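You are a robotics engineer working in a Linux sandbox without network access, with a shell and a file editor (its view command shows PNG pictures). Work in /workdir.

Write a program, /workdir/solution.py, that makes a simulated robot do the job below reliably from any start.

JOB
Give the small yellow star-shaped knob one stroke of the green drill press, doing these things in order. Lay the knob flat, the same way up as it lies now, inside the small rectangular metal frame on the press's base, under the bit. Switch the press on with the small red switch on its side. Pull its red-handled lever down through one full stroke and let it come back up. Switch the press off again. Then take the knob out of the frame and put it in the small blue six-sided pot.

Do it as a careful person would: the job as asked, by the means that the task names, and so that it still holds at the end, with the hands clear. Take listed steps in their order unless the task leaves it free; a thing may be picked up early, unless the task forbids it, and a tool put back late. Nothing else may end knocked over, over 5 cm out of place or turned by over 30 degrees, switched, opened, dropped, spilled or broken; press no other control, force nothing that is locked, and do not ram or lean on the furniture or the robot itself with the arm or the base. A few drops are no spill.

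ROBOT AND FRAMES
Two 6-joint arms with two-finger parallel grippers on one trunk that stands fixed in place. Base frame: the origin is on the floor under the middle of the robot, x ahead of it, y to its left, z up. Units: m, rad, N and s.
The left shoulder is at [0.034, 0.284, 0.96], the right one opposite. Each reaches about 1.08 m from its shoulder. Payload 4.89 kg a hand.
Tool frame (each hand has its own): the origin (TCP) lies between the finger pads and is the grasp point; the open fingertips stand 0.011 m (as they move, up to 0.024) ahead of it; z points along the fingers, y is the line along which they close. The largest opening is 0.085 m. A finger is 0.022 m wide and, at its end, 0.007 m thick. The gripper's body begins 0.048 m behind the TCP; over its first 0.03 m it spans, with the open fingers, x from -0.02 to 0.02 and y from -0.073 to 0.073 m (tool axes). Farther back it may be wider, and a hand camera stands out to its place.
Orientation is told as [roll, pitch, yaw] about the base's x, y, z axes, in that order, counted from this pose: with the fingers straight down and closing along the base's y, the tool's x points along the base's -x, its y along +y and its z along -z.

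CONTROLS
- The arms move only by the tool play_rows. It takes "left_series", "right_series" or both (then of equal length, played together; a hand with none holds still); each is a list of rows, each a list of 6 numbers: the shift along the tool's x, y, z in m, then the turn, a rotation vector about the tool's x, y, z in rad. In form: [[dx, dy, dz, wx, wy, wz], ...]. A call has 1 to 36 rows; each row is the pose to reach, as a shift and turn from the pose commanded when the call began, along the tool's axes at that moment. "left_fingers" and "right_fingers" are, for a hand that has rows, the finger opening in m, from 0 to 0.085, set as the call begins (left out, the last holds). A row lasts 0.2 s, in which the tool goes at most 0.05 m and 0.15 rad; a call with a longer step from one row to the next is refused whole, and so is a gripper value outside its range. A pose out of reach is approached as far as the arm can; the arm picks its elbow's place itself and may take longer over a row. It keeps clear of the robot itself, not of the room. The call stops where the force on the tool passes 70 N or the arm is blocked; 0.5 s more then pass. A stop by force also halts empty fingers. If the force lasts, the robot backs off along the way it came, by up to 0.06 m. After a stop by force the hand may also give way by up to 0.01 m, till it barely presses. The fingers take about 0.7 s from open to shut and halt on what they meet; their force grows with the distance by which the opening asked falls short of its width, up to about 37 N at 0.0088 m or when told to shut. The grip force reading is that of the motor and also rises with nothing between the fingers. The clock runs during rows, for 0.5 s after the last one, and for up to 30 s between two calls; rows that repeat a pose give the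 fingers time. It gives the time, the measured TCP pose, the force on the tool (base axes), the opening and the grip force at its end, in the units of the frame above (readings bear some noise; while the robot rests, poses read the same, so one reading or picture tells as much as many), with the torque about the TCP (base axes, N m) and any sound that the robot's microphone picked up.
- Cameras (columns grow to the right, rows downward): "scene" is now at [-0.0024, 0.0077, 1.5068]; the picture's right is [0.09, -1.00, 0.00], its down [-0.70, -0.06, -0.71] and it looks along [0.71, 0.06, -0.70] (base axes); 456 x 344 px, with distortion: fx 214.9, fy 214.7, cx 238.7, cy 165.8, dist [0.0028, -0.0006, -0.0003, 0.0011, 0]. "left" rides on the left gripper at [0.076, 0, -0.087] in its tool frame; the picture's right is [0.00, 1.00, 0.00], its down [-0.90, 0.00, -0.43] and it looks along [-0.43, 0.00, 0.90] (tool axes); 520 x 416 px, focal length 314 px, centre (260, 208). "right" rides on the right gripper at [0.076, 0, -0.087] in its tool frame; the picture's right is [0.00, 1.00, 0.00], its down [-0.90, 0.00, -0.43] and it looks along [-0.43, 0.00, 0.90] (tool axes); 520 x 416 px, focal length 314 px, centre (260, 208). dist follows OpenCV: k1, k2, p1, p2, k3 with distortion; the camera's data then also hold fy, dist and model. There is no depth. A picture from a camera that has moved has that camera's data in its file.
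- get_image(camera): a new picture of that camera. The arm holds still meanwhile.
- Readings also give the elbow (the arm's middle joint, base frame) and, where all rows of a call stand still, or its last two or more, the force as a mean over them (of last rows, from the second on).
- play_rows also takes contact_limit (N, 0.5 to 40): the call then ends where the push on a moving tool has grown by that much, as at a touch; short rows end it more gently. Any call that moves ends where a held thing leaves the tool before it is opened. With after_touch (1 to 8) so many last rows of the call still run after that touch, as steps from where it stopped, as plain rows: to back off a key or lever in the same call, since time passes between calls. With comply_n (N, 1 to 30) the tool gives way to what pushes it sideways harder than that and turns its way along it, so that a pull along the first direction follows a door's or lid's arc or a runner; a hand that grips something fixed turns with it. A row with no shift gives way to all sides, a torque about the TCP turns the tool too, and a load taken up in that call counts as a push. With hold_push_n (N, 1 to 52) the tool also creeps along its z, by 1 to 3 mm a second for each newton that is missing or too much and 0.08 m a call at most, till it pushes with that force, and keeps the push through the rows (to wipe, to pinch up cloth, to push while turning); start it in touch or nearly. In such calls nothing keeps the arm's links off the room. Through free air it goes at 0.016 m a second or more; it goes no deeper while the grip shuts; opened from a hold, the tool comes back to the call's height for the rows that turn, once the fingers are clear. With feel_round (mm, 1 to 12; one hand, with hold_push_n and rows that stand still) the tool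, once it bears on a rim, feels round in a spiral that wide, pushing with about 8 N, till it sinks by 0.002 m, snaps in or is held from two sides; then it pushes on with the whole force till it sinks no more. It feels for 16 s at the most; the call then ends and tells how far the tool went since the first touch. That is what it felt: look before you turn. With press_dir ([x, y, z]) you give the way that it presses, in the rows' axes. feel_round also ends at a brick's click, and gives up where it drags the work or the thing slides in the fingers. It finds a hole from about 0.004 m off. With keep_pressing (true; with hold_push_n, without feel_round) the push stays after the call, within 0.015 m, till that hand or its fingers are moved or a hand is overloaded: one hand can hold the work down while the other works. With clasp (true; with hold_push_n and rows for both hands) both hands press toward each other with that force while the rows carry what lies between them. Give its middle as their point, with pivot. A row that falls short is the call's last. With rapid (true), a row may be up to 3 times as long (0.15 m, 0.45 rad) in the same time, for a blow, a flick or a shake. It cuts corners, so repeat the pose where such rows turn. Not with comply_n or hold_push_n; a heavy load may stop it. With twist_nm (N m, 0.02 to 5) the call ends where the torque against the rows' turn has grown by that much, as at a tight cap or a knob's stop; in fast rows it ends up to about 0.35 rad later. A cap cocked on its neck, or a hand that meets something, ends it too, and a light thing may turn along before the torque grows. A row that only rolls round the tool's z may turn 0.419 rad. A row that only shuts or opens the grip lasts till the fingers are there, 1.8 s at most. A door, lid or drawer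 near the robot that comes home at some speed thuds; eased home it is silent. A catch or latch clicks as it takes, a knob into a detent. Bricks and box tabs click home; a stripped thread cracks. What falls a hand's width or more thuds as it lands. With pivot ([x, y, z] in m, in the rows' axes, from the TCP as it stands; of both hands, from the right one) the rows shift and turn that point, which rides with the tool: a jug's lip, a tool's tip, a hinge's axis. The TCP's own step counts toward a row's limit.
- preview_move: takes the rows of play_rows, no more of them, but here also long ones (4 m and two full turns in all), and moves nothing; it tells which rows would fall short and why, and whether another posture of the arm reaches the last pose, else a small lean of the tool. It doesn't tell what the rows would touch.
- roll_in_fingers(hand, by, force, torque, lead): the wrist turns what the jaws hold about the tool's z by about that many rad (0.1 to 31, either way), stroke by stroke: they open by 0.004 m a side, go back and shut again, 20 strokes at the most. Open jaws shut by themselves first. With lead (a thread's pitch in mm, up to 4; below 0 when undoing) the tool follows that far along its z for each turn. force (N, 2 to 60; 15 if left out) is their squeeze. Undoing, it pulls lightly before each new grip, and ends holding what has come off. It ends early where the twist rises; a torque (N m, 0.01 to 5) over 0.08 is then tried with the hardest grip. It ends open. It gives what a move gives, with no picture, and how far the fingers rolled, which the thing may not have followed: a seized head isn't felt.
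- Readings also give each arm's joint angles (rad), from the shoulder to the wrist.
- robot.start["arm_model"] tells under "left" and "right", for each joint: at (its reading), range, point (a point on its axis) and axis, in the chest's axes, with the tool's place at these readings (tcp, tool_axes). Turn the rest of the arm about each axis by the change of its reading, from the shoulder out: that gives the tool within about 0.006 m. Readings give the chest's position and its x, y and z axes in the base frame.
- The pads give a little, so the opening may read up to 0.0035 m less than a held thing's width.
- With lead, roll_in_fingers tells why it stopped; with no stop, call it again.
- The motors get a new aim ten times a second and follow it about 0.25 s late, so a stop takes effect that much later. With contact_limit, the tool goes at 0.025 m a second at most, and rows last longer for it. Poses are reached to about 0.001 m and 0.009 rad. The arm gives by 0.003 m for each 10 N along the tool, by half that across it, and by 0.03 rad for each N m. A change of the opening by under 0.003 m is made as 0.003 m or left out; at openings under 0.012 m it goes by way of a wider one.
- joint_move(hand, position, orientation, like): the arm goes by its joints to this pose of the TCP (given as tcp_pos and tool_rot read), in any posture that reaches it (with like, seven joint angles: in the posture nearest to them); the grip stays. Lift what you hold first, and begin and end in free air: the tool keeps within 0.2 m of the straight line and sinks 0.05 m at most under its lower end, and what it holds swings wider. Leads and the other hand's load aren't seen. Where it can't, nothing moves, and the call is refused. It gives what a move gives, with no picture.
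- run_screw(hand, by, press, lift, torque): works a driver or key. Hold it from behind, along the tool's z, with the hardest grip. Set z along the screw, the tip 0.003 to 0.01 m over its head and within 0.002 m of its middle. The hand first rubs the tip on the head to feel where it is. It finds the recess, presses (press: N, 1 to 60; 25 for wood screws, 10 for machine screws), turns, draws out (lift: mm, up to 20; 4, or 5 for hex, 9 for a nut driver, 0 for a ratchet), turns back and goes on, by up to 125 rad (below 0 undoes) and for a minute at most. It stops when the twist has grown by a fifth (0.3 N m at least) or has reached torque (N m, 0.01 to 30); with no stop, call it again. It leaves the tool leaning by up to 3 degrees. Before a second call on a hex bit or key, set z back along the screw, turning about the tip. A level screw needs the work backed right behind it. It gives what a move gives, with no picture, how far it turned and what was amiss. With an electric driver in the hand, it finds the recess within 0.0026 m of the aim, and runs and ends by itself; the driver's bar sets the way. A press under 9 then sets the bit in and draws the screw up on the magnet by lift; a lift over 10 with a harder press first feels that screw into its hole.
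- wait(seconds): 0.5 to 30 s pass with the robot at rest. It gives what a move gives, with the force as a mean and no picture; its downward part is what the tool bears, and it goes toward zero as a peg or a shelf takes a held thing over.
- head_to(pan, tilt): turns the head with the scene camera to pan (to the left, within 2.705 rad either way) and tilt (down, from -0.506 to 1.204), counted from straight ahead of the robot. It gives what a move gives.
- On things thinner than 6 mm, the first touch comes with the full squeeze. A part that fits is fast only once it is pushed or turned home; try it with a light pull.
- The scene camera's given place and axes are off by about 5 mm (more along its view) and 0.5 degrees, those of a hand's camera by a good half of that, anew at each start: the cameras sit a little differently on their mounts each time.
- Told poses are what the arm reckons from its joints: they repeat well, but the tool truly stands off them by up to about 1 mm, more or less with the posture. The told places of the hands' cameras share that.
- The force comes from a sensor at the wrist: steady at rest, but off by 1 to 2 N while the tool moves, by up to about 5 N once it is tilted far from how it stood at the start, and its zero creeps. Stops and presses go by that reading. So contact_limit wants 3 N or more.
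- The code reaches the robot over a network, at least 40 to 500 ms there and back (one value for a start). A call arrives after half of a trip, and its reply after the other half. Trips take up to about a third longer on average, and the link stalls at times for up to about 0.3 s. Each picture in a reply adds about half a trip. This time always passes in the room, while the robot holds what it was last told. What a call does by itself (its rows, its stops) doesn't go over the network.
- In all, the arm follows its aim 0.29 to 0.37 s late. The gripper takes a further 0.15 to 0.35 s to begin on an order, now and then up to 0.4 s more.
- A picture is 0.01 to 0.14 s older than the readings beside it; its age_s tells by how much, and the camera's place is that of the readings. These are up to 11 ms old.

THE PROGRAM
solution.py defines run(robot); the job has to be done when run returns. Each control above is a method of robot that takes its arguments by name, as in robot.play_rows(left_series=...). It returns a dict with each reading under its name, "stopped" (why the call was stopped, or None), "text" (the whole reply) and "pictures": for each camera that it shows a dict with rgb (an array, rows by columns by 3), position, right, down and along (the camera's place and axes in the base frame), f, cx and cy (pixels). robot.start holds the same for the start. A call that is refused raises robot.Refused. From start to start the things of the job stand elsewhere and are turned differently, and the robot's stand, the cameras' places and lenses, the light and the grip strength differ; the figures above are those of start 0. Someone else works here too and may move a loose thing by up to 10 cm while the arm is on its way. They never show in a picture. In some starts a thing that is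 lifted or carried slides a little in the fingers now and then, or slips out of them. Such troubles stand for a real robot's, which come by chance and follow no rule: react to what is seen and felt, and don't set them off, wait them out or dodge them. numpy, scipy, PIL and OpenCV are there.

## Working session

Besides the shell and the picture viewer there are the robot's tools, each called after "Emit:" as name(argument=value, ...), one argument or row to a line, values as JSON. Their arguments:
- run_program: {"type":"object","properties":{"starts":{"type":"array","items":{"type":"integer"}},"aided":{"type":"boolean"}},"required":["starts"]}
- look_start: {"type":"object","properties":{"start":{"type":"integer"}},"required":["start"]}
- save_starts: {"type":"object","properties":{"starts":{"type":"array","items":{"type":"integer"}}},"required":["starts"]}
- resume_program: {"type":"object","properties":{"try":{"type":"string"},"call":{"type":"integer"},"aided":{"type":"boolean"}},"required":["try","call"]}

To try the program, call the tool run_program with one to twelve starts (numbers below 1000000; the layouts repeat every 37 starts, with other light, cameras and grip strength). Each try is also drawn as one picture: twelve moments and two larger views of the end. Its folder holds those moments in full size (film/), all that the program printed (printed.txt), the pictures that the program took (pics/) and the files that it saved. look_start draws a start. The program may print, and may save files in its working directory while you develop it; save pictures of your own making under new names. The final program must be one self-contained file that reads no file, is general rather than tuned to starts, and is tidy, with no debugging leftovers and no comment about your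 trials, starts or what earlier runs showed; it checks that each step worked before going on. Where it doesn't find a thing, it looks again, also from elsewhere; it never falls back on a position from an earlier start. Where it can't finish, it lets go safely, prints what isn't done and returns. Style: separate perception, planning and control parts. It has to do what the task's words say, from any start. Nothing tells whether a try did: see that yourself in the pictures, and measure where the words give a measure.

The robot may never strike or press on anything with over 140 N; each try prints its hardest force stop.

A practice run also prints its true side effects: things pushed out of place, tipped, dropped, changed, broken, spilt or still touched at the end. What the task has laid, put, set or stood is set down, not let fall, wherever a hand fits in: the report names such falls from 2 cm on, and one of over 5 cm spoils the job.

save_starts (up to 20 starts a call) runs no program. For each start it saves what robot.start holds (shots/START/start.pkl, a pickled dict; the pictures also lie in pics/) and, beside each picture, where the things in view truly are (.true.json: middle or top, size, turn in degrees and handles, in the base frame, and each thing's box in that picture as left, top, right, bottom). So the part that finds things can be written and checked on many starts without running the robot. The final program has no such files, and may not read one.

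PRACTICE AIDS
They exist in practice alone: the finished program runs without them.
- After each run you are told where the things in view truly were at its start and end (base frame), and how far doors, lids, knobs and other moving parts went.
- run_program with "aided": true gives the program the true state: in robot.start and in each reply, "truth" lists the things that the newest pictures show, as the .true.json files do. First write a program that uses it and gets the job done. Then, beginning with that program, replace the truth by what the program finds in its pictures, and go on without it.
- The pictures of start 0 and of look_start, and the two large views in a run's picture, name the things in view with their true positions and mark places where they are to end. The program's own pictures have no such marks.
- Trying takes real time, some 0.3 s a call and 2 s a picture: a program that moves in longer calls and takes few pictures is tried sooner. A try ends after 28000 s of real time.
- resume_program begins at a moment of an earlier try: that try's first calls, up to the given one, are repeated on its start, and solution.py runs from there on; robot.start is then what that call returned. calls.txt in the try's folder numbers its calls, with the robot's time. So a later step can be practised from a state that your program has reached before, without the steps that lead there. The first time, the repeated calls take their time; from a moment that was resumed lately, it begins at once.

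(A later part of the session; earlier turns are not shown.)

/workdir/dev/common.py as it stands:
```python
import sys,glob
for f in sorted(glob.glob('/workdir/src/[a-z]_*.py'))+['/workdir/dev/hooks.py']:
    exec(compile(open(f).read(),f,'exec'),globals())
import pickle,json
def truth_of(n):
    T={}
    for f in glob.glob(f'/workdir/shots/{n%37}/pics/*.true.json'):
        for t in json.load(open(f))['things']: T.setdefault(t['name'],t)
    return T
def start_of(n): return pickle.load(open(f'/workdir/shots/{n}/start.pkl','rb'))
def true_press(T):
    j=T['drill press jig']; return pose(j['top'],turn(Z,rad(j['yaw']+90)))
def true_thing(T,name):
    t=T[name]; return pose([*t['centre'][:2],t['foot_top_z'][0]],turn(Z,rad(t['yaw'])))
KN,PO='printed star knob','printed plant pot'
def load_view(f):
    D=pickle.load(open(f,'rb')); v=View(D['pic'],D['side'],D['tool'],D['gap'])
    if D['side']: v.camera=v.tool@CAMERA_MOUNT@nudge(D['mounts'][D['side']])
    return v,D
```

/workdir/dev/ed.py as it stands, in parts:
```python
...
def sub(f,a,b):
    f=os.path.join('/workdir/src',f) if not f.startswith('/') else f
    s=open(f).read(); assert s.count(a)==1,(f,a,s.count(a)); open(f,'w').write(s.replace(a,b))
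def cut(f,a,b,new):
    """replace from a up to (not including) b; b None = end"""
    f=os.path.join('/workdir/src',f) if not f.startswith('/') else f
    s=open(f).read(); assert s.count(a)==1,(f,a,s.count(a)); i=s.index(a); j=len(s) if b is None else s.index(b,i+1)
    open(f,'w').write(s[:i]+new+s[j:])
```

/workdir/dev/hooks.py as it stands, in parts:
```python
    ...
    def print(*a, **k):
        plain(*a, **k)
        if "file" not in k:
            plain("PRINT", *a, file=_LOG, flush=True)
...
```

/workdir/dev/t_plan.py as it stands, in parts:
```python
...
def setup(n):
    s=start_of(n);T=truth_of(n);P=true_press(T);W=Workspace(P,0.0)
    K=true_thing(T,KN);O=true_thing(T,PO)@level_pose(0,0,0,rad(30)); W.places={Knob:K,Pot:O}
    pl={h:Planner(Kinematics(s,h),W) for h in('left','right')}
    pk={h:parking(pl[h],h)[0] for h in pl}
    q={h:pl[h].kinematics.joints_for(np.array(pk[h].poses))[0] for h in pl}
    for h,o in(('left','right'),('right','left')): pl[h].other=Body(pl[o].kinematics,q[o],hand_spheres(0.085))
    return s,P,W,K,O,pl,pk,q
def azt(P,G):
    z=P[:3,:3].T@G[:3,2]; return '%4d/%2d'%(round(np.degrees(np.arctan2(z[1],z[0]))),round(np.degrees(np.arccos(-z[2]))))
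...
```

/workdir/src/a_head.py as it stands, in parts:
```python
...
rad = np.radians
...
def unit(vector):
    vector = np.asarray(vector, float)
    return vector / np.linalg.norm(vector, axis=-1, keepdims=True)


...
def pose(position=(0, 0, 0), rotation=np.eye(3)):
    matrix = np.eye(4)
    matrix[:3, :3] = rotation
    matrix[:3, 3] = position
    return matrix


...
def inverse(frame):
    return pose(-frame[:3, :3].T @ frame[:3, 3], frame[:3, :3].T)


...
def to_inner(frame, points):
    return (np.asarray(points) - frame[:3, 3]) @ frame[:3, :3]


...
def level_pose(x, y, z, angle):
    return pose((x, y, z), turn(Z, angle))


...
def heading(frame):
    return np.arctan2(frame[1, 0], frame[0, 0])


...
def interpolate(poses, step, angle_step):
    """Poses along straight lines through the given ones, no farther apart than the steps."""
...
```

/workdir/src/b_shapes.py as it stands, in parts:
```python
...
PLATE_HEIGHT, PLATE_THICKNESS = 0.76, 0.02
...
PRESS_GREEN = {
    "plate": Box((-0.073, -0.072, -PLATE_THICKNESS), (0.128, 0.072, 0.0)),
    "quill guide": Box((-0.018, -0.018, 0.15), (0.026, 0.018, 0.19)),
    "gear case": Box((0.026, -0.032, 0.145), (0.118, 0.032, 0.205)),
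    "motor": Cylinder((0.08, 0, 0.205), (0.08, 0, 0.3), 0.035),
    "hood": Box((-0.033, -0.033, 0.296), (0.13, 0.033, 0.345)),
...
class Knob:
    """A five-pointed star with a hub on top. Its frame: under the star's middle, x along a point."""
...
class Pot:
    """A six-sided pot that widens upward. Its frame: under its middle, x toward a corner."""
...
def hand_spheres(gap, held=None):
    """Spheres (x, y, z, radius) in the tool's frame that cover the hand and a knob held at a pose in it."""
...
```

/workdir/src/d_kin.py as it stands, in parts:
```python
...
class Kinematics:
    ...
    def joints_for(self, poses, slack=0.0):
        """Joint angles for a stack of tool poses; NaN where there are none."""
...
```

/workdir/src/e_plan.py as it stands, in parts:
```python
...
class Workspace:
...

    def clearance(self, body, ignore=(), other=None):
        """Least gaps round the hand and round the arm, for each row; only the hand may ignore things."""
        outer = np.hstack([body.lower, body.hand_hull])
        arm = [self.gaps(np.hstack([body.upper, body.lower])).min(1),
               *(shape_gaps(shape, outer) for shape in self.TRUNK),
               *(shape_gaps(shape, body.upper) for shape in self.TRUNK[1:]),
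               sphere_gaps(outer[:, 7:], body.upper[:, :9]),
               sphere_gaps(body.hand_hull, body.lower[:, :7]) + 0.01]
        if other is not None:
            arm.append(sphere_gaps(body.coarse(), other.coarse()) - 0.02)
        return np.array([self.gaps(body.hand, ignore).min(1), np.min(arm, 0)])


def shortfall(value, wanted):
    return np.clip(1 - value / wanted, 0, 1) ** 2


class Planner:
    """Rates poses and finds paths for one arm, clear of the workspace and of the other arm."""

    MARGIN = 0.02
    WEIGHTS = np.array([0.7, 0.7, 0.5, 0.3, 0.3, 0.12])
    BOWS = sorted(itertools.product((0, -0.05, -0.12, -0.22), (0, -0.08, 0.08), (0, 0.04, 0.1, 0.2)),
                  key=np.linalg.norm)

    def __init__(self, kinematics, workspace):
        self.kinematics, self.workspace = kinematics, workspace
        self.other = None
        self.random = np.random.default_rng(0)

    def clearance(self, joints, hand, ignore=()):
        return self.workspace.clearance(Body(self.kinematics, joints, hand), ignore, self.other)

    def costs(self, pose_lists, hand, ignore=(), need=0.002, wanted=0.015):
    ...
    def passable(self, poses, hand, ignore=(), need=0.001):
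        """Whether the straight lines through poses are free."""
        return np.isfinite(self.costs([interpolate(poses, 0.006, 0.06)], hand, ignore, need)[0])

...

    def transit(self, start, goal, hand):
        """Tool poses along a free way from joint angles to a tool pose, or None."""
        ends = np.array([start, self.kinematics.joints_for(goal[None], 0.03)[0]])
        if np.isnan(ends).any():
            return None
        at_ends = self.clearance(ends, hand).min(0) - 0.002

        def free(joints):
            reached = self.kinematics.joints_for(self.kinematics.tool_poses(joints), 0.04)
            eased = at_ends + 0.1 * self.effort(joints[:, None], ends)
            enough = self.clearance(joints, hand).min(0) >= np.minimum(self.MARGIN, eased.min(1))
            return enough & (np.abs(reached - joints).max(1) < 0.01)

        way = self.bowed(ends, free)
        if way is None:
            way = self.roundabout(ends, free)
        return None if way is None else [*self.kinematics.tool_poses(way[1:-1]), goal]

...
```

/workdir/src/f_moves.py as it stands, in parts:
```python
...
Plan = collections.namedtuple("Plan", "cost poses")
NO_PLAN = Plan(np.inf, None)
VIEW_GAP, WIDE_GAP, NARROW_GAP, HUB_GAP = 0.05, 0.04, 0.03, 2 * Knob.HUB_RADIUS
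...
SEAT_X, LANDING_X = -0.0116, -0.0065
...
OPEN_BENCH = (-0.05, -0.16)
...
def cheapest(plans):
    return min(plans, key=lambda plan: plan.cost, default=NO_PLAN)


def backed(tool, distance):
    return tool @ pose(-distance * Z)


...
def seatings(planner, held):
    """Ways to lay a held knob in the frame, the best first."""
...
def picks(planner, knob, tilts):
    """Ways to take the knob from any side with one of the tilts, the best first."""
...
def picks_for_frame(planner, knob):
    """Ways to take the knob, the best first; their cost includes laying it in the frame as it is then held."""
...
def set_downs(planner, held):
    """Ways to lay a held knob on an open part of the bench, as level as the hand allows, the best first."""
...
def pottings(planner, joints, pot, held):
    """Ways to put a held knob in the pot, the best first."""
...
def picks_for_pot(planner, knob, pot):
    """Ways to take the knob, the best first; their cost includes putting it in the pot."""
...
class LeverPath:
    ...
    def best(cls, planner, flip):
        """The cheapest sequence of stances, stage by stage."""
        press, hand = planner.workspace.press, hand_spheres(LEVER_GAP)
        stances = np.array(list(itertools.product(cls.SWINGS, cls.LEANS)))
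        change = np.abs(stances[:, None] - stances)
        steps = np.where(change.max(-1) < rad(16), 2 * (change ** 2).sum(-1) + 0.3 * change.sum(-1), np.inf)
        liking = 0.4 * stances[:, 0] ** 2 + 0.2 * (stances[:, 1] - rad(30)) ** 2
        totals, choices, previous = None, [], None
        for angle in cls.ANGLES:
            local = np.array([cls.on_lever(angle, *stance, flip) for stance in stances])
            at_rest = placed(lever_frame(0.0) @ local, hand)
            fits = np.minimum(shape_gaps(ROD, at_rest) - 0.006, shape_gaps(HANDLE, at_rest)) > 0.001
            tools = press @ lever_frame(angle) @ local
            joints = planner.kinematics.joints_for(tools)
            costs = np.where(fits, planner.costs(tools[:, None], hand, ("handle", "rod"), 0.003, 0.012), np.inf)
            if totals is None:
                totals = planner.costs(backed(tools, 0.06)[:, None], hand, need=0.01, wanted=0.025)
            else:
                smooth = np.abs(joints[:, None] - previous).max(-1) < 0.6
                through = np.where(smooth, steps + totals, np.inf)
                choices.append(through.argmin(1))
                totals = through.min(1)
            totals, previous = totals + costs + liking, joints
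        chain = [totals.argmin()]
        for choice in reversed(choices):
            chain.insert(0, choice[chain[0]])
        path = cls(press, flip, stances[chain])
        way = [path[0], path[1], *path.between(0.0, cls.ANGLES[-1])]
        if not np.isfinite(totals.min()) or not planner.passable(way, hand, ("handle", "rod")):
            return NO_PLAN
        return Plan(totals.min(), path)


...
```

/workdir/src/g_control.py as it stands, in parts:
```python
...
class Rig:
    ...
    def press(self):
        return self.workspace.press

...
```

```bash
cd /workdir/dev && cat t_plan.py; cat ../src/d_kin.py | sed -n 1,76p; cat > t_lay.py <<'EOF'
from common import *
for n in range(37):
    T=truth_of(n); P=true_press(T)
    k=to_inner(P,T[KN]['centre']); o=to_inner(P,T[PO]['centre'])
    print(n,'press %.2f %.2f %3.0f'%(*P[:2,3],np.degrees(heading(P))),'knob %4d %4d'%tuple(1000*k[:2]),'pot %4d %4d'%tuple(1000*o[:2]))
EOF
python t_lay.py
```

```text
from common import *
import time
def setup(n):
    s=start_of(n);T=truth_of(n);P=true_press(T);W=Workspace(P,0.0)
    K=true_thing(T,KN);O=true_thing(T,PO)@level_pose(0,0,0,rad(30)); W.places={Knob:K,Pot:O}
    pl={h:Planner(Kinematics(s,h),W) for h in('left','right')}
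    pk={h:parking(pl[h],h)[0] for h in pl}
    q={h:pl[h].kinematics.joints_for(np.array(pk[h].poses))[0] for h in pl}
    for h,o in(('left','right'),('right','left')): pl[h].other=Body(pl[o].kinematics,q[o],hand_spheres(0.085))
    return s,P,W,K,O,pl,pk,q
def azt(P,G):
    z=P[:3,:3].T@G[:3,2]; return '%4d/%2d'%(round(np.degrees(np.arctan2(z[1],z[0]))),round(np.degrees(np.arccos(-z[2]))))
if __name__=='__main__':
  for n in map(int,sys.argv[1:]) if sys.argv[1:] else range(37):
    s,P,W,K,O,pl,pk,q=setup(n); print(n,[pk[h].poses[0][:3,3] for h in pl])
    for h in pl:
        t=time.time(); W.places[Knob]=K; p=cheapest(picks_for_frame(pl[h],K)); out='   %5s pick %5.2f '%(h,p.cost)
        if p.poses is not None:
            held=inverse(p.poses[-1])@K; z=cheapest(seatings(pl[h],held)); out+=azt(P,p.poses[-1])+' seat %.2f '%z.cost+azt(P,z.poses[-1])
        else: out+=' '*25
        t1=time.time(); W.places[Knob]=P@level_pose(SEAT_X,0,0,0)
        w=cheapest(switch_ways(pl[h])); out+=' | sw %5.2f '%w.cost+(azt(P,w.poses[1]) if w.poses else ' '*7)
        t2=time.time()
        l=cheapest([LeverPath.best(pl[h],f) for f in(0,np.pi)]); out+=' | lev %5.2f '%l.cost
        if l.poses: out+='%d '%l.poses.flip+' '.join('%d,%d'%tuple(np.round(np.degrees(x))) for x in l.poses.stances[::2])
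        print(out,' t %.1f %.1f %.1f'%(t1-t,t2-t1,time.time()-t2),flush=True)

# =============================================================================
# Planning
# =============================================================================

JOINTS = [0, 1, 3, 4, 5, 6]


class Kinematics:
    """One arm, elbow up and wrist unflipped. The left arm is the right one's mirror image."""

    def __init__(self, start, side):
        model = start["arm_model"][side]
        points, axes = np.array(model["point"]), np.array(model["axis"])
        self.mirror = np.array([1.0, -1.0 if side == "left" else 1.0, 1.0])
        self.base = (points[0] + start["chest position"]) * self.mirror

        def link(a, b):
            return np.linalg.norm(np.cross(points[b] - points[a], axes[a]))

        self.upper_arm, self.forearm = link(1, 3), link(3, 4)
        self.wrist = abs((points[6] - points[5]) @ axes[5])
        self.sideways = abs((points[5] - points[0]) @ axes[1])
        self.tool = abs((np.array(model["tcp"]) - points[5]) @ axes[6])
        limits = np.array(model["range"])[JOINTS]
        self.low, self.high = limits[:, 0] + 0.08, limits[:, 1] - 0.08
        self.low[2], self.low[4], self.high[4] = 0.35, 0.35, np.pi - 0.35

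    def mirrored(self, rotations):
        return rotations * self.mirror * self.mirror[:, None]

    def chain(self, joints):
        """Shoulder, elbow, wrist points, the arm plane's normal and tool poses for rows of joints."""
        q = np.atleast_2d(joints).T
        swing = turn(Z, q[0])
        out, side = swing[:, :, 0], swing[:, :, 1]
        elbow = self.base + self.upper_arm * (np.sin(q[1])[:, None] * out + np.outer(np.cos(q[1]), Z))
        bend = q[1] + q[2]
        wrist1 = elbow + self.forearm * (np.sin(bend)[:, None] * out + np.outer(np.cos(bend), Z))
        pitch = swing @ turn(Y, bend - q[3])
        wrist2 = wrist1 + self.sideways * side
        wrist3 = wrist2 + self.wrist * pitch[:, :, 0]
        rotation = pitch @ turn(X, np.pi / 2 - q[4]) @ turn(Z, -q[5]) @ FINGERS_DOWN
        tools = np.tile(np.eye(4), (len(out), 1, 1))
        tools[:, :3, :3] = self.mirrored(rotation)
        tools[:, :3, 3] = (wrist3 + self.tool * rotation[:, :, 2]) * self.mirror
        shoulder = np.broadcast_to(self.base, elbow.shape)
        return [v * self.mirror for v in (shoulder, elbow, wrist1, wrist2, wrist3, side)] + [tools]

    def tool_poses(self, joints):
        return self.chain(joints)[-1]

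    def joints_for(self, poses, slack=0.0):
        """Joint angles for a stack of tool poses; NaN where there are none."""
        rotation = self.mirrored(poses[:, :3, :3])
        centre = poses[:, :3, 3] * self.mirror - self.tool * rotation[:, :, 2] - self.base
        radius = np.maximum(np.hypot(centre[:, 0], centre[:, 1]), self.sideways)
        q1 = np.arctan2(centre[:, 1], centre[:, 0]) - np.arcsin(self.sideways / radius)
        rest = turn(Z, -q1) @ rotation @ FINGERS_DOWN
        pitch = np.arctan2(rest[:, 0, 2], rest[:, 2, 2])
        q5 = np.pi / 2 + np.arcsin(np.clip(rest[:, 1, 2], -1, 1))
        q6 = np.arctan2(-rest[:, 1, 0], rest[:, 1, 1])
        out = np.sqrt(radius ** 2 - self.sideways ** 2) - self.wrist * np.cos(pitch)
        up = centre[:, 2] + self.wrist * np.sin(pitch)
        a, b = self.upper_arm, self.forearm
        q3 = np.arccos(np.clip((out ** 2 + up ** 2 - a ** 2 - b ** 2) / (2 * a * b), -1, 1))
        q2 = np.arctan2(out, up) - np.arctan2(b * np.sin(q3), a + b * np.cos(q3))
        middle = (self.low[3] + self.high[3]) / 2
        joints = np.stack([q1, q2, q3, wrap(q2 + q3 - pitch - middle) + middle, q5, q6], 1)
        joints[(self.spare(joints) < -slack) | (radius < 1.5 * self.sideways)] = np.nan
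        return joints

    def spare(self, joints):
        """How far each row of joint angles stays inside the limits."""
        return np.minimum(joints - self.low, self.high - joints).min(-1)

0 press 0.61 0.07  45 knob    6 -191 pot  120  166
1 press 0.69 -0.08   0 knob   49 -138 pot  -79  110
2 press 0.61 0.07  45 knob  -12 -176 pot   53  178
3 press 0.68 0.07  45 knob  -43 -108 pot -123   86
4 press 0.48 -0.08   0 knob  132 -178 pot   89  113
5 press 0.61 0.00  45 knob   98 -207 pot  -63  172
6 press 0.72 0.04  45 knob -149 -280 pot -123  -31
7 press 0.65 0.11  45 knob -123 -166 pot  115  178
8 press 0.54 -0.03   0 knob   54 -148 pot -106   15
9 press 0.68 0.07  45 knob -100   36 pot -129  188
10 press 0.72 0.04  45 knob -138 -182 pot -115   68
11 press 0.82 -0.07  45 knob -123  -14 pot  153  187
12 press 0.75 0.07  45 knob -110 -156 pot   65  111
13 press 0.61 0.07  45 knob   28 -215 pot   89  103
14 press 0.68 0.07  45 knob  -96 -246 pot -122  -14
15 press 0.68 0.00  45 knob  -84 -108 pot -130  134
16 press 0.39 0.02   0 knob  142 -160 pot  -46  104
17 press 0.69 -0.08   0 knob  136 -114 pot  -56  176
18 press 0.79 0.02   0 knob  108 -107 pot   70  116
19 press 0.72 0.11  45 knob   23 -277 pot -119   -7
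20 press 0.54 0.07  45 knob  119 -147 pot -112  156
21 press 0.79 0.02   0 knob  136 -218 pot  -20  188
22 press 0.61 0.07  45 knob   15 -124 pot  -32  168
23 press 0.68 0.07  45 knob -152 -210 pot   -7  204
24 press 0.61 0.00  45 knob   96 -239 pot  134  168
25 press 0.65 0.11  45 knob   83 -243 pot -119   30
26 press 0.68 0.07  45 knob  -94  -25 pot -126   92
27 press 0.54 -0.43   0 knob  127 -218 pot -136  -49
28 press 0.83 -0.13   0 knob  -93   92 pot  -68  199
29 press 0.54 0.07  45 knob  127 -260 pot   16  130
30 press 0.68 0.07  45 knob   -4 -130 pot  -11  190
31 press 0.75 0.07  45 knob   38 -272 pot   69  188
32 press 0.68 0.07  45 knob -155 -292 pot  -13  111
33 press 0.68 0.07  45 knob  -12 -209 pot   71  185
34 press 0.54 -0.43   0 knob  117 -245 pot  -11  155
35 press 0.64 -0.03   0 knob   69 -133 pot  -17  135
36 press 0.68 0.07  45 knob    6 -208 pot -130  173
```

```bash
cd /workdir/dev && cat ed.py && cp -r ../src ../src_backup_1000 && mv ../src_backup_1000 /tmp/ && python - <<'EOF'
from ed import *
E='/workdir/src/e_plan.py'; F='/workdir/src/f_moves.py'; G='/workdir/src/g_control.py'
sub(E,'''def shortfall(value, wanted):
    return np.clip(1 - value / wanted, 0, 1) ** 2

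''','''def shortfall(value, wanted):
    return np.clip(1 - value / wanted, 0, 1) ** 2


def cheapest_chain(costs, steps):
    """The least sum of the costs of one option a stage and of the steps between them, and those options."""
    totals, choices = costs[0], []
    for cost, step in zip(costs[1:], steps):
        through = step + totals
        choices.append(through.argmin(1))
        totals = through.min(1) + cost
    chain = [totals.argmin()]
    for choice in reversed(choices):
        chain.insert(0, choice[chain[0]])
    return totals.min(), chain

''')
sub(E,'''    def clearance(self, body, ignore=(), other=None):
''','''    def harm_of_a_fall(self, points):
        """How far the knob might tumble if it slipped out at each point: worse from high up and near edges."""
        flat, height = to_inner(self.press, points) * (1, 1, 0), points[..., 2] - self.press[2, 3]
        plate, bench = PRESS_GREEN["plate"], self.SURROUNDINGS["bench"]
        beside = (np.abs(flat - plate.middle) - plate.half)[..., :2].max(-1)
        edges = np.exp(-((beside - 0.003) / 0.017) ** 2)
        if Pot in self.places:
            edges += np.linalg.norm((points - self.places[Pot][:3, 3])[..., :2], axis=-1) < Pot.RADIUS + Knob.RADIUS
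        brink = shortfall(flat[..., 0] - (bench.middle - bench.half)[0], 0.12)
        return (height + PLATE_THICKNESS * (beside > -0.01)) / 0.04 * (1 + 4 * edges + 12 * brink)

    def clearance(self, body, ignore=(), other=None):
''')
sub(E,'''    def transit(self, start, goal, hand):
''','''    def low_way(self, start, goal, held):
        """Tool poses that carry the knob from one low pose to another where a fall does least harm, or None."""
        hand = hand_spheres(2 * Knob.HUB_RADIUS, held)
        line = interpolate([start @ held, goal @ held], 0.015, 0.1)
        aside = unit(np.cross(Z, line[-1, :3, 3] - line[0, :3, 3] + 1e-9 * X))
        knobs = np.repeat(line[:, None], len(self.LANES), 1)
        knobs[1:-1, :, :3, 3] += np.outer(self.LANES[:, 0], aside)
        knobs[1:-1, :, 2, 3] = self.workspace.press[2, 3] + self.LANES[:, 1]
        points, tools = knobs[..., :3, 3], knobs @ inverse(held)
        tightness = self.costs(tools.reshape(-1, 1, 4, 4), hand, need=0.006, wanted=0.02).reshape(len(line), -1)
        tightness[[0, -1]] = 0.0
        lengths = np.linalg.norm(points[1:, :, None] - points[:-1, None], axis=-1)
        harms = self.workspace.harm_of_a_fall(points) + 0.5
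        steps = np.where(lengths < 0.04, lengths / 0.03 * (harms[1:, :, None] + harms[:-1, None]), np.inf)
        total, chain = cheapest_chain(tightness, steps)
        way = tools[np.arange(len(line)), chain]
        way[1:-1, :3, 3] = (way[:-2, :3, 3] + 2 * way[1:-1, :3, 3] + way[2:, :3, 3]) / 4
        return list(way[1:]) if np.isfinite(total) and self.passable(way, hand, need=0.004) else None

    def transit(self, start, goal, hand):
''')
sub(E,'''                  key=np.linalg.norm)
''','''                  key=np.linalg.norm)
    LANES = np.array(list(itertools.product(np.arange(-12, 13) * 0.012, (0.018, 0.03, 0.042, 0.054, 0.07, 0.09))))
''')
sub(F,'''        totals, choices, previous = None, [], None
        for angle in cls.ANGLES:
''','''        costs, joints = [], []
        for angle in cls.ANGLES:
''')
cut(F,'''            joints = planner.kinematics.joints_for(tools)
            costs = np.where(fits''','''        path = cls(press, flip, stances[chain])
''','''            joints.append(planner.kinematics.joints_for(tools))
            tightness = planner.costs(tools[:, None], hand, ("handle", "rod"), 0.003, 0.012)
            if not costs:
                tightness += planner.costs(backed(tools, 0.06)[:, None], hand, need=0.01, wanted=0.025)
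            costs.append(np.where(fits, tightness + liking, np.inf))
        jumps = [np.abs(later[:, None] - earlier).max(-1) for earlier, later in zip(joints, joints[1:])]
        total, chain = cheapest_chain(costs, [np.where(jump < 0.6, steps, np.inf) for jump in jumps])
''')
sub(F,'''        if not np.isfinite(totals.min()) or not planner.passable(way, hand, ("handle", "rod")):
            return NO_PLAN
        return Plan(totals.min(), path)
''','''        return Plan(total, path) if np.isfinite(total) and planner.passable(way, hand, ("handle", "rod")) else NO_PLAN
''')
EOF
sed -n '/def best(cls/,$p' ../src/f_moves.py
```

```text
import os
def sub(f,a,b):
    f=os.path.join('/workdir/src',f) if not f.startswith('/') else f
    s=open(f).read(); assert s.count(a)==1,(f,a,s.count(a)); open(f,'w').write(s.replace(a,b))
def cut(f,a,b,new):
    """replace from a up to (not including) b; b None = end"""
    f=os.path.join('/workdir/src',f) if not f.startswith('/') else f
    s=open(f).read(); assert s.count(a)==1,(f,a,s.count(a)); i=s.index(a); j=len(s) if b is None else s.index(b,i+1)
    open(f,'w').write(s[:i]+new+s[j:])
    def best(cls, planner, flip):
        """The cheapest sequence of stances, stage by stage."""
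        press, hand = planner.workspace.press, hand_spheres(LEVER_GAP)
        stances = np.array(list(itertools.product(cls.SWINGS, cls.LEANS)))
        change = np.abs(stances[:, None] - stances)
        steps = np.where(change.max(-1) < rad(16), 2 * (change ** 2).sum(-1) + 0.3 * change.sum(-1), np.inf)
        liking = 0.4 * stances[:, 0] ** 2 + 0.2 * (stances[:, 1] - rad(30)) ** 2
        costs, joints = [], []
        for angle in cls.ANGLES:
            local = np.array([cls.on_lever(angle, *stance, flip) for stance in stances])
            at_rest = placed(lever_frame(0.0) @ local, hand)
            fits = np.minimum(shape_gaps(ROD, at_rest) - 0.006, shape_gaps(HANDLE, at_rest)) > 0.001
            tools = press @ lever_frame(angle) @ local
            joints.append(planner.kinematics.joints_for(tools))
            tightness = planner.costs(tools[:, None], hand, ("handle", "rod"), 0.003, 0.012)
            if not costs:
                tightness += planner.costs(backed(tools, 0.06)[:, None], hand, need=0.01, wanted=0.025)
            costs.append(np.where(fits, tightness + liking, np.inf))
        jumps = [np.abs(later[:, None] - earlier).max(-1) for earlier, later in zip(joints, joints[1:])]
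        total, chain = cheapest_chain(costs, [np.where(jump < 0.6, steps, np.inf) for jump in jumps])
        path = cls(press, flip, stances[chain])
        way = [path[0], path[1], *path.between(0.0, cls.ANGLES[-1])]
        return Plan(total, path) if np.isfinite(total) and planner.passable(way, hand, ("handle", "rod")) else NO_PLAN


def lever_ways(planner):
    """Paths through the stroke, with the hand's camera on either side, the best first."""
    return best_of([LeverPath.best(planner, flip) for flip in (0, np.pi)])
```

```bash
cd /workdir/dev && cat > t_carry.py <<'EOF'
from t_plan import *
img=np.full((3*330,5*330,3),255,np.uint8); slot=[0]
def px(k,i): return (np.c_[(i%5)*330+150-k[:,1]*500,(i//5)*330+190-k[:,0]*600*500/600]).astype(np.int32)
def describe(P,way,held,W):
    if way is None: return 'NONE'
    way=interpolate(np.array(way),0.004,0.05)
    kw=(np.array(way)@held)[:,:3,3]; k=to_inner(P,kw); tilt=np.degrees(np.arccos(np.clip((np.array(way)@held)[:,2,2],-1,1))).max()
    d=np.r_[0,np.linalg.norm(np.diff(k,axis=0),axis=1)]
    i=slot[0]
    for p,z in zip(px(k,i),k[:,2]): cv2.circle(img,tuple(int(v) for v in p),2,(0,int(np.clip(255-z*3500,0,255)),int(np.clip(z*3500,0,255))),-1)
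    return 'zmax %3d xmin %4d tilt %2d len %3d harm %5.2f'%(1000*k[:,2].max(),1000*k[:,0].min(),tilt,1000*d.sum(),(W.harm_of_a_fall(kw)*d).sum())
def go(pl,start,plans,held):
    q=pl.kinematics.joints_for(start[None])[0]
    for j,p in enumerate(plans):
        w=pl.low_way(start,p.poses[0],held)
        if w is not None: return [start]+w,'low%d '%j+azt(pl.workspace.press,start)+azt(pl.workspace.press,p.poses[0])
    for p in plans:
        w=pl.transit(q,p.poses[0],hand_spheres(HUB_GAP,held))
        if w is not None: return [start]+w,'TRANSIT'
    return None,''
for i,n in enumerate(map(int,sys.argv[2:])):
    slot[0]=i
    s,P,W,K,O,pl,pk,q=setup(n); t=time.time()
    cv2.polylines(img,[px(np.array([(-.073,-.072),(.128,-.072),(.128,.072),(-.073,.072)]),i)],True,(0,0,0)); cv2.polylines(img,[px(np.array([(-.19,-.3),(-.19,.25)]),i)],True,(0,0,0))
    cv2.circle(img,tuple(int(v) for v in px(to_inner(P,O[:3,3])[None],i)[0]),18,(255,0,0)); cv2.putText(img,str(n),((i%5)*330+10,(i//5)*330+30),0,0.7,(0,0,0))
    ps={h:cheapest(picks_for_frame(pl[h],K)) for h in pl}; h=min(pl,key=lambda h:ps[h].cost+(1.2 if h=='left' else 0))
    easy=min(cheapest(picks_for_frame(pl[g],P@pose((*OPEN_BENCH,-0.02)))).cost for g in pl)
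    p=ps[h]; out='%2d %s'%(n,h[0])
    if p.cost>easy+2.5:
        ps={g:cheapest(picks(pl[g],K,rad([0,15,30,42]))) for g in pl}; h=min(pl,key=lambda h:ps[h].cost+(1.2 if h=='left' else 0)); p=ps[h]
        held=inverse(p.poses[-1])@K; del W.places[Knob]
        w,how=go(pl[h],p.poses[0],set_downs(pl[h],held),held); out+=' relay '+how+' '+describe(P,w,held,W)
    else:
        held=inverse(p.poses[-1])@K; del W.places[Knob]
        w,how=go(pl[h],p.poses[0],seatings(pl[h],held),held); out+=' seat  '+how+' '+describe(P,w,held,W)
    S=P@level_pose(SEAT_X,0,0,0); W.places[Knob]=S
    h=min(pl,key=lambda g:cheapest(picks_for_pot(pl[g],S,O)).cost+(1.2 if g=='left' else 0))
    p=picks_for_pot(pl[h],S,O)[0]; held=inverse(p.poses[-1])@S; del W.places[Knob]
    t1=time.time(); w,how=go(pl[h],p.poses[0],pottings(pl[h],pl[h].kinematics.joints_for(p.poses[0][None])[0],O,held),held)
    out+=' | %s pot '%h[0]+how+' '+describe(P,w,held,W)
    print(out,'%.1fs'%(time.time()-t1),flush=True)
cv2.imwrite(sys.argv[1],img)
EOF
export OMP_NUM_THREADS=1; (python t_carry.py c1.png 0 1 3 4 6 8 9 10 11 14 16 19 23 25 27 > c1.txt &  python t_carry.py c2.png 2 5 7 12 15 17 18 20 21 24 26 28 29 32 34 > c2.txt; wait); cat c1.txt c2.txt
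```

```text
 0 r seat  low0    0/42   0/42 zmax  25 xmin  -56 tilt  0 len 199 harm  0.28 | r pot low0    0/38 -75/28 zmax  54 xmin  -56 tilt  9 len 292 harm  0.86 0.4s
 1 r seat  low0    0/42   0/42 zmax  25 xmin  -56 tilt  0 len 172 harm  0.25 | r pot low0    0/38   0/28 zmax  54 xmin  -81 tilt  9 len 133 harm  0.85 0.2s
 3 r seat  low0   30/50   0/50 zmax  25 xmin  -56 tilt  0 len 122 harm  0.20 | r pot low0    0/38   0/28 zmax  54 xmin -126 tilt  9 len 191 harm  0.99 0.2s
 4 r seat  low0   20/50   0/50 zmax  25 xmin  -56 tilt  0 len 275 harm  0.34 | l pot low0    0/38 -60/28 zmax  54 xmin  -56 tilt  9 len 234 harm  0.81 0.3s
 6 r seat  low0    0/42   0/42 zmax  25 xmin -164 tilt  0 len 351 harm  0.66 | r pot low0    0/38   0/28 zmax  54 xmin -126 tilt  9 len 126 harm  0.97 0.2s
 8 r seat  low3    0/42  20/42 zmax  24 xmin  -53 tilt  0 len 185 harm  0.26 | r pot TRANSIT zmax  54 xmin -108 tilt 10 len  65 harm  0.71 1.0s
 9 r seat  low0    0/42   0/42 zmax  25 xmin -115 tilt  0 len  73 harm  0.22 | r pot low0    0/38  45/28 zmax  54 xmin -131 tilt  9 len 268 harm  0.98 0.3s
10 r seat  low0    0/42   0/42 zmax  25 xmin -153 tilt  0 len 252 harm  0.50 | r pot low0    0/38  15/28 zmax  54 xmin -117 tilt  9 len 127 harm  0.97 0.2s
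11 r seat  low0    0/42   0/42 zmax  25 xmin -138 tilt  0 len  85 harm  0.28 | r pot low0    0/38 -15/28 zmax  54 xmin  -56 tilt  9 len 327 harm  0.87 0.4s
14 r seat  low0    0/42   0/42 zmax  25 xmin -111 tilt  0 len 265 harm  0.37 | r pot low0    0/38 -30/28 zmax  54 xmin -124 tilt  9 len  82 harm  0.88 0.2s
16 r relay low0 -130/15  -4/15 zmax  25 xmin  -44 tilt  0 len 228 harm  0.22 | r pot low0    0/38  30/28 zmax  54 xmin  -56 tilt  9 len 115 harm  0.79 0.2s
19 r seat  low0  -60/46 -20/46 zmax  25 xmin  -53 tilt  0 len 290 harm  0.36 | r pot low1    0/38  45/28 zmax  54 xmin -121 tilt  9 len  85 harm  0.91 0.3s
23 r seat  low0    0/42   0/42 zmax  25 xmin -167 tilt  0 len 287 harm  0.62 | r pot low0    0/38   0/28 zmax  54 xmin  -66 tilt  9 len 254 harm  0.84 0.3s
25 r seat  low0  -20/42   0/42 zmax  25 xmin  -56 tilt  0 len 275 harm  0.34 | r pot low0    0/38  30/28 zmax  54 xmin -121 tilt  9 len  87 harm  0.93 0.2s
27 r seat  low0    0/42  50/42 zmax  25 xmin  -40 tilt  0 len 270 harm  0.33 | r pot low0   60/48 105/28 zmax  57 xmin -135 tilt 20 len 171 harm  1.00 0.2s
 2 r seat  low0    0/42   0/42 zmax  25 xmin  -56 tilt  0 len 181 harm  0.27 | r pot low0    0/38  30/28 zmax  54 xmin  -56 tilt  9 len 256 harm  0.82 0.3s
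 5 r seat  low0    0/42   0/42 zmax  25 xmin  -56 tilt  0 len 274 harm  0.35 | r pot low0    0/38   0/28 zmax  54 xmin  -66 tilt  9 len 190 harm  0.78 0.3s
 7 r seat  low0    0/42   0/42 zmax  25 xmin -138 tilt  0 len 207 harm  0.39 | r pot low0    0/38 -60/28 zmax  54 xmin  -56 tilt  9 len 301 harm  0.85 0.3s
12 r seat  low0    0/42   0/42 zmax  25 xmin -125 tilt  0 len 193 harm  0.33 | r pot low0    0/38 -15/28 zmax  54 xmin  -56 tilt  9 len 214 harm  0.78 0.3s
15 r seat  low0    0/55   0/55 zmax  25 xmin  -99 tilt  0 len 132 harm  0.25 | r pot low0    0/38  45/28 zmax  54 xmin -131 tilt  9 len 221 harm  0.97 0.3s
17 r seat  low0   50/42   0/42 zmax  25 xmin  -56 tilt  0 len 249 harm  0.31 | r pot low0    0/38  45/28 zmax  54 xmin  -57 tilt  9 len 206 harm  0.78 0.3s
18 r seat  low0    0/55   0/55 zmax  25 xmin  -56 tilt  0 len 223 harm  0.29 | l pot low0    0/38 -45/28 zmax  54 xmin  -56 tilt  9 len 224 harm  0.78 0.3s
20 r seat  low0    0/42   0/42 zmax  25 xmin  -56 tilt  0 len 256 harm  0.32 | r pot low0    0/38  15/28 zmax  54 xmin -114 tilt  9 len 208 harm  0.85 0.3s
21 r relay low0    0/30   2/30 zmax  25 xmin  -44 tilt  0 len 177 harm  0.17 | r pot low0    0/38   0/28 zmax  54 xmin  -74 tilt  9 len 232 harm  0.82 0.3s
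24 r seat  low0  -20/42   0/42 zmax  25 xmin  -56 tilt  0 len 278 harm  0.35 | r pot low0    0/38 -60/28 zmax  54 xmin  -56 tilt  9 len 308 harm  0.87 0.4s
26 r seat  low0    0/46   0/46 zmax  25 xmin -109 tilt  0 len  60 harm  0.20 | r pot low0    0/38   0/28 zmax  54 xmin -129 tilt  9 len 214 harm  0.97 0.2s
28 r seat  low0    0/46   0/46 zmax  25 xmin -108 tilt  0 len 122 harm  0.26 | r pot low0    0/38  15/28 zmax  54 xmin  -71 tilt  9 len 216 harm  0.79 0.3s
29 r seat  low0  -30/50   0/50 zmax  25 xmin  -56 tilt  0 len 329 harm  0.40 | r pot low0    0/38   0/28 zmax  54 xmin  -56 tilt  9 len 202 harm  0.79 0.3s
32 r seat  low0    0/42   0/42 zmax  25 xmin -170 tilt  0 len 363 harm  0.74 | r pot low0    0/38  15/28 zmax  54 xmin  -82 tilt  9 len 184 harm  0.86 0.2s
34 r seat  low0  -20/42  50/42 zmax  25 xmin  -40 tilt  0 len 274 harm  0.35 | r pot low0   60/48  15/28 zmax  57 xmin  -63 tilt 20 len 238 harm  0.79 0.3s
```

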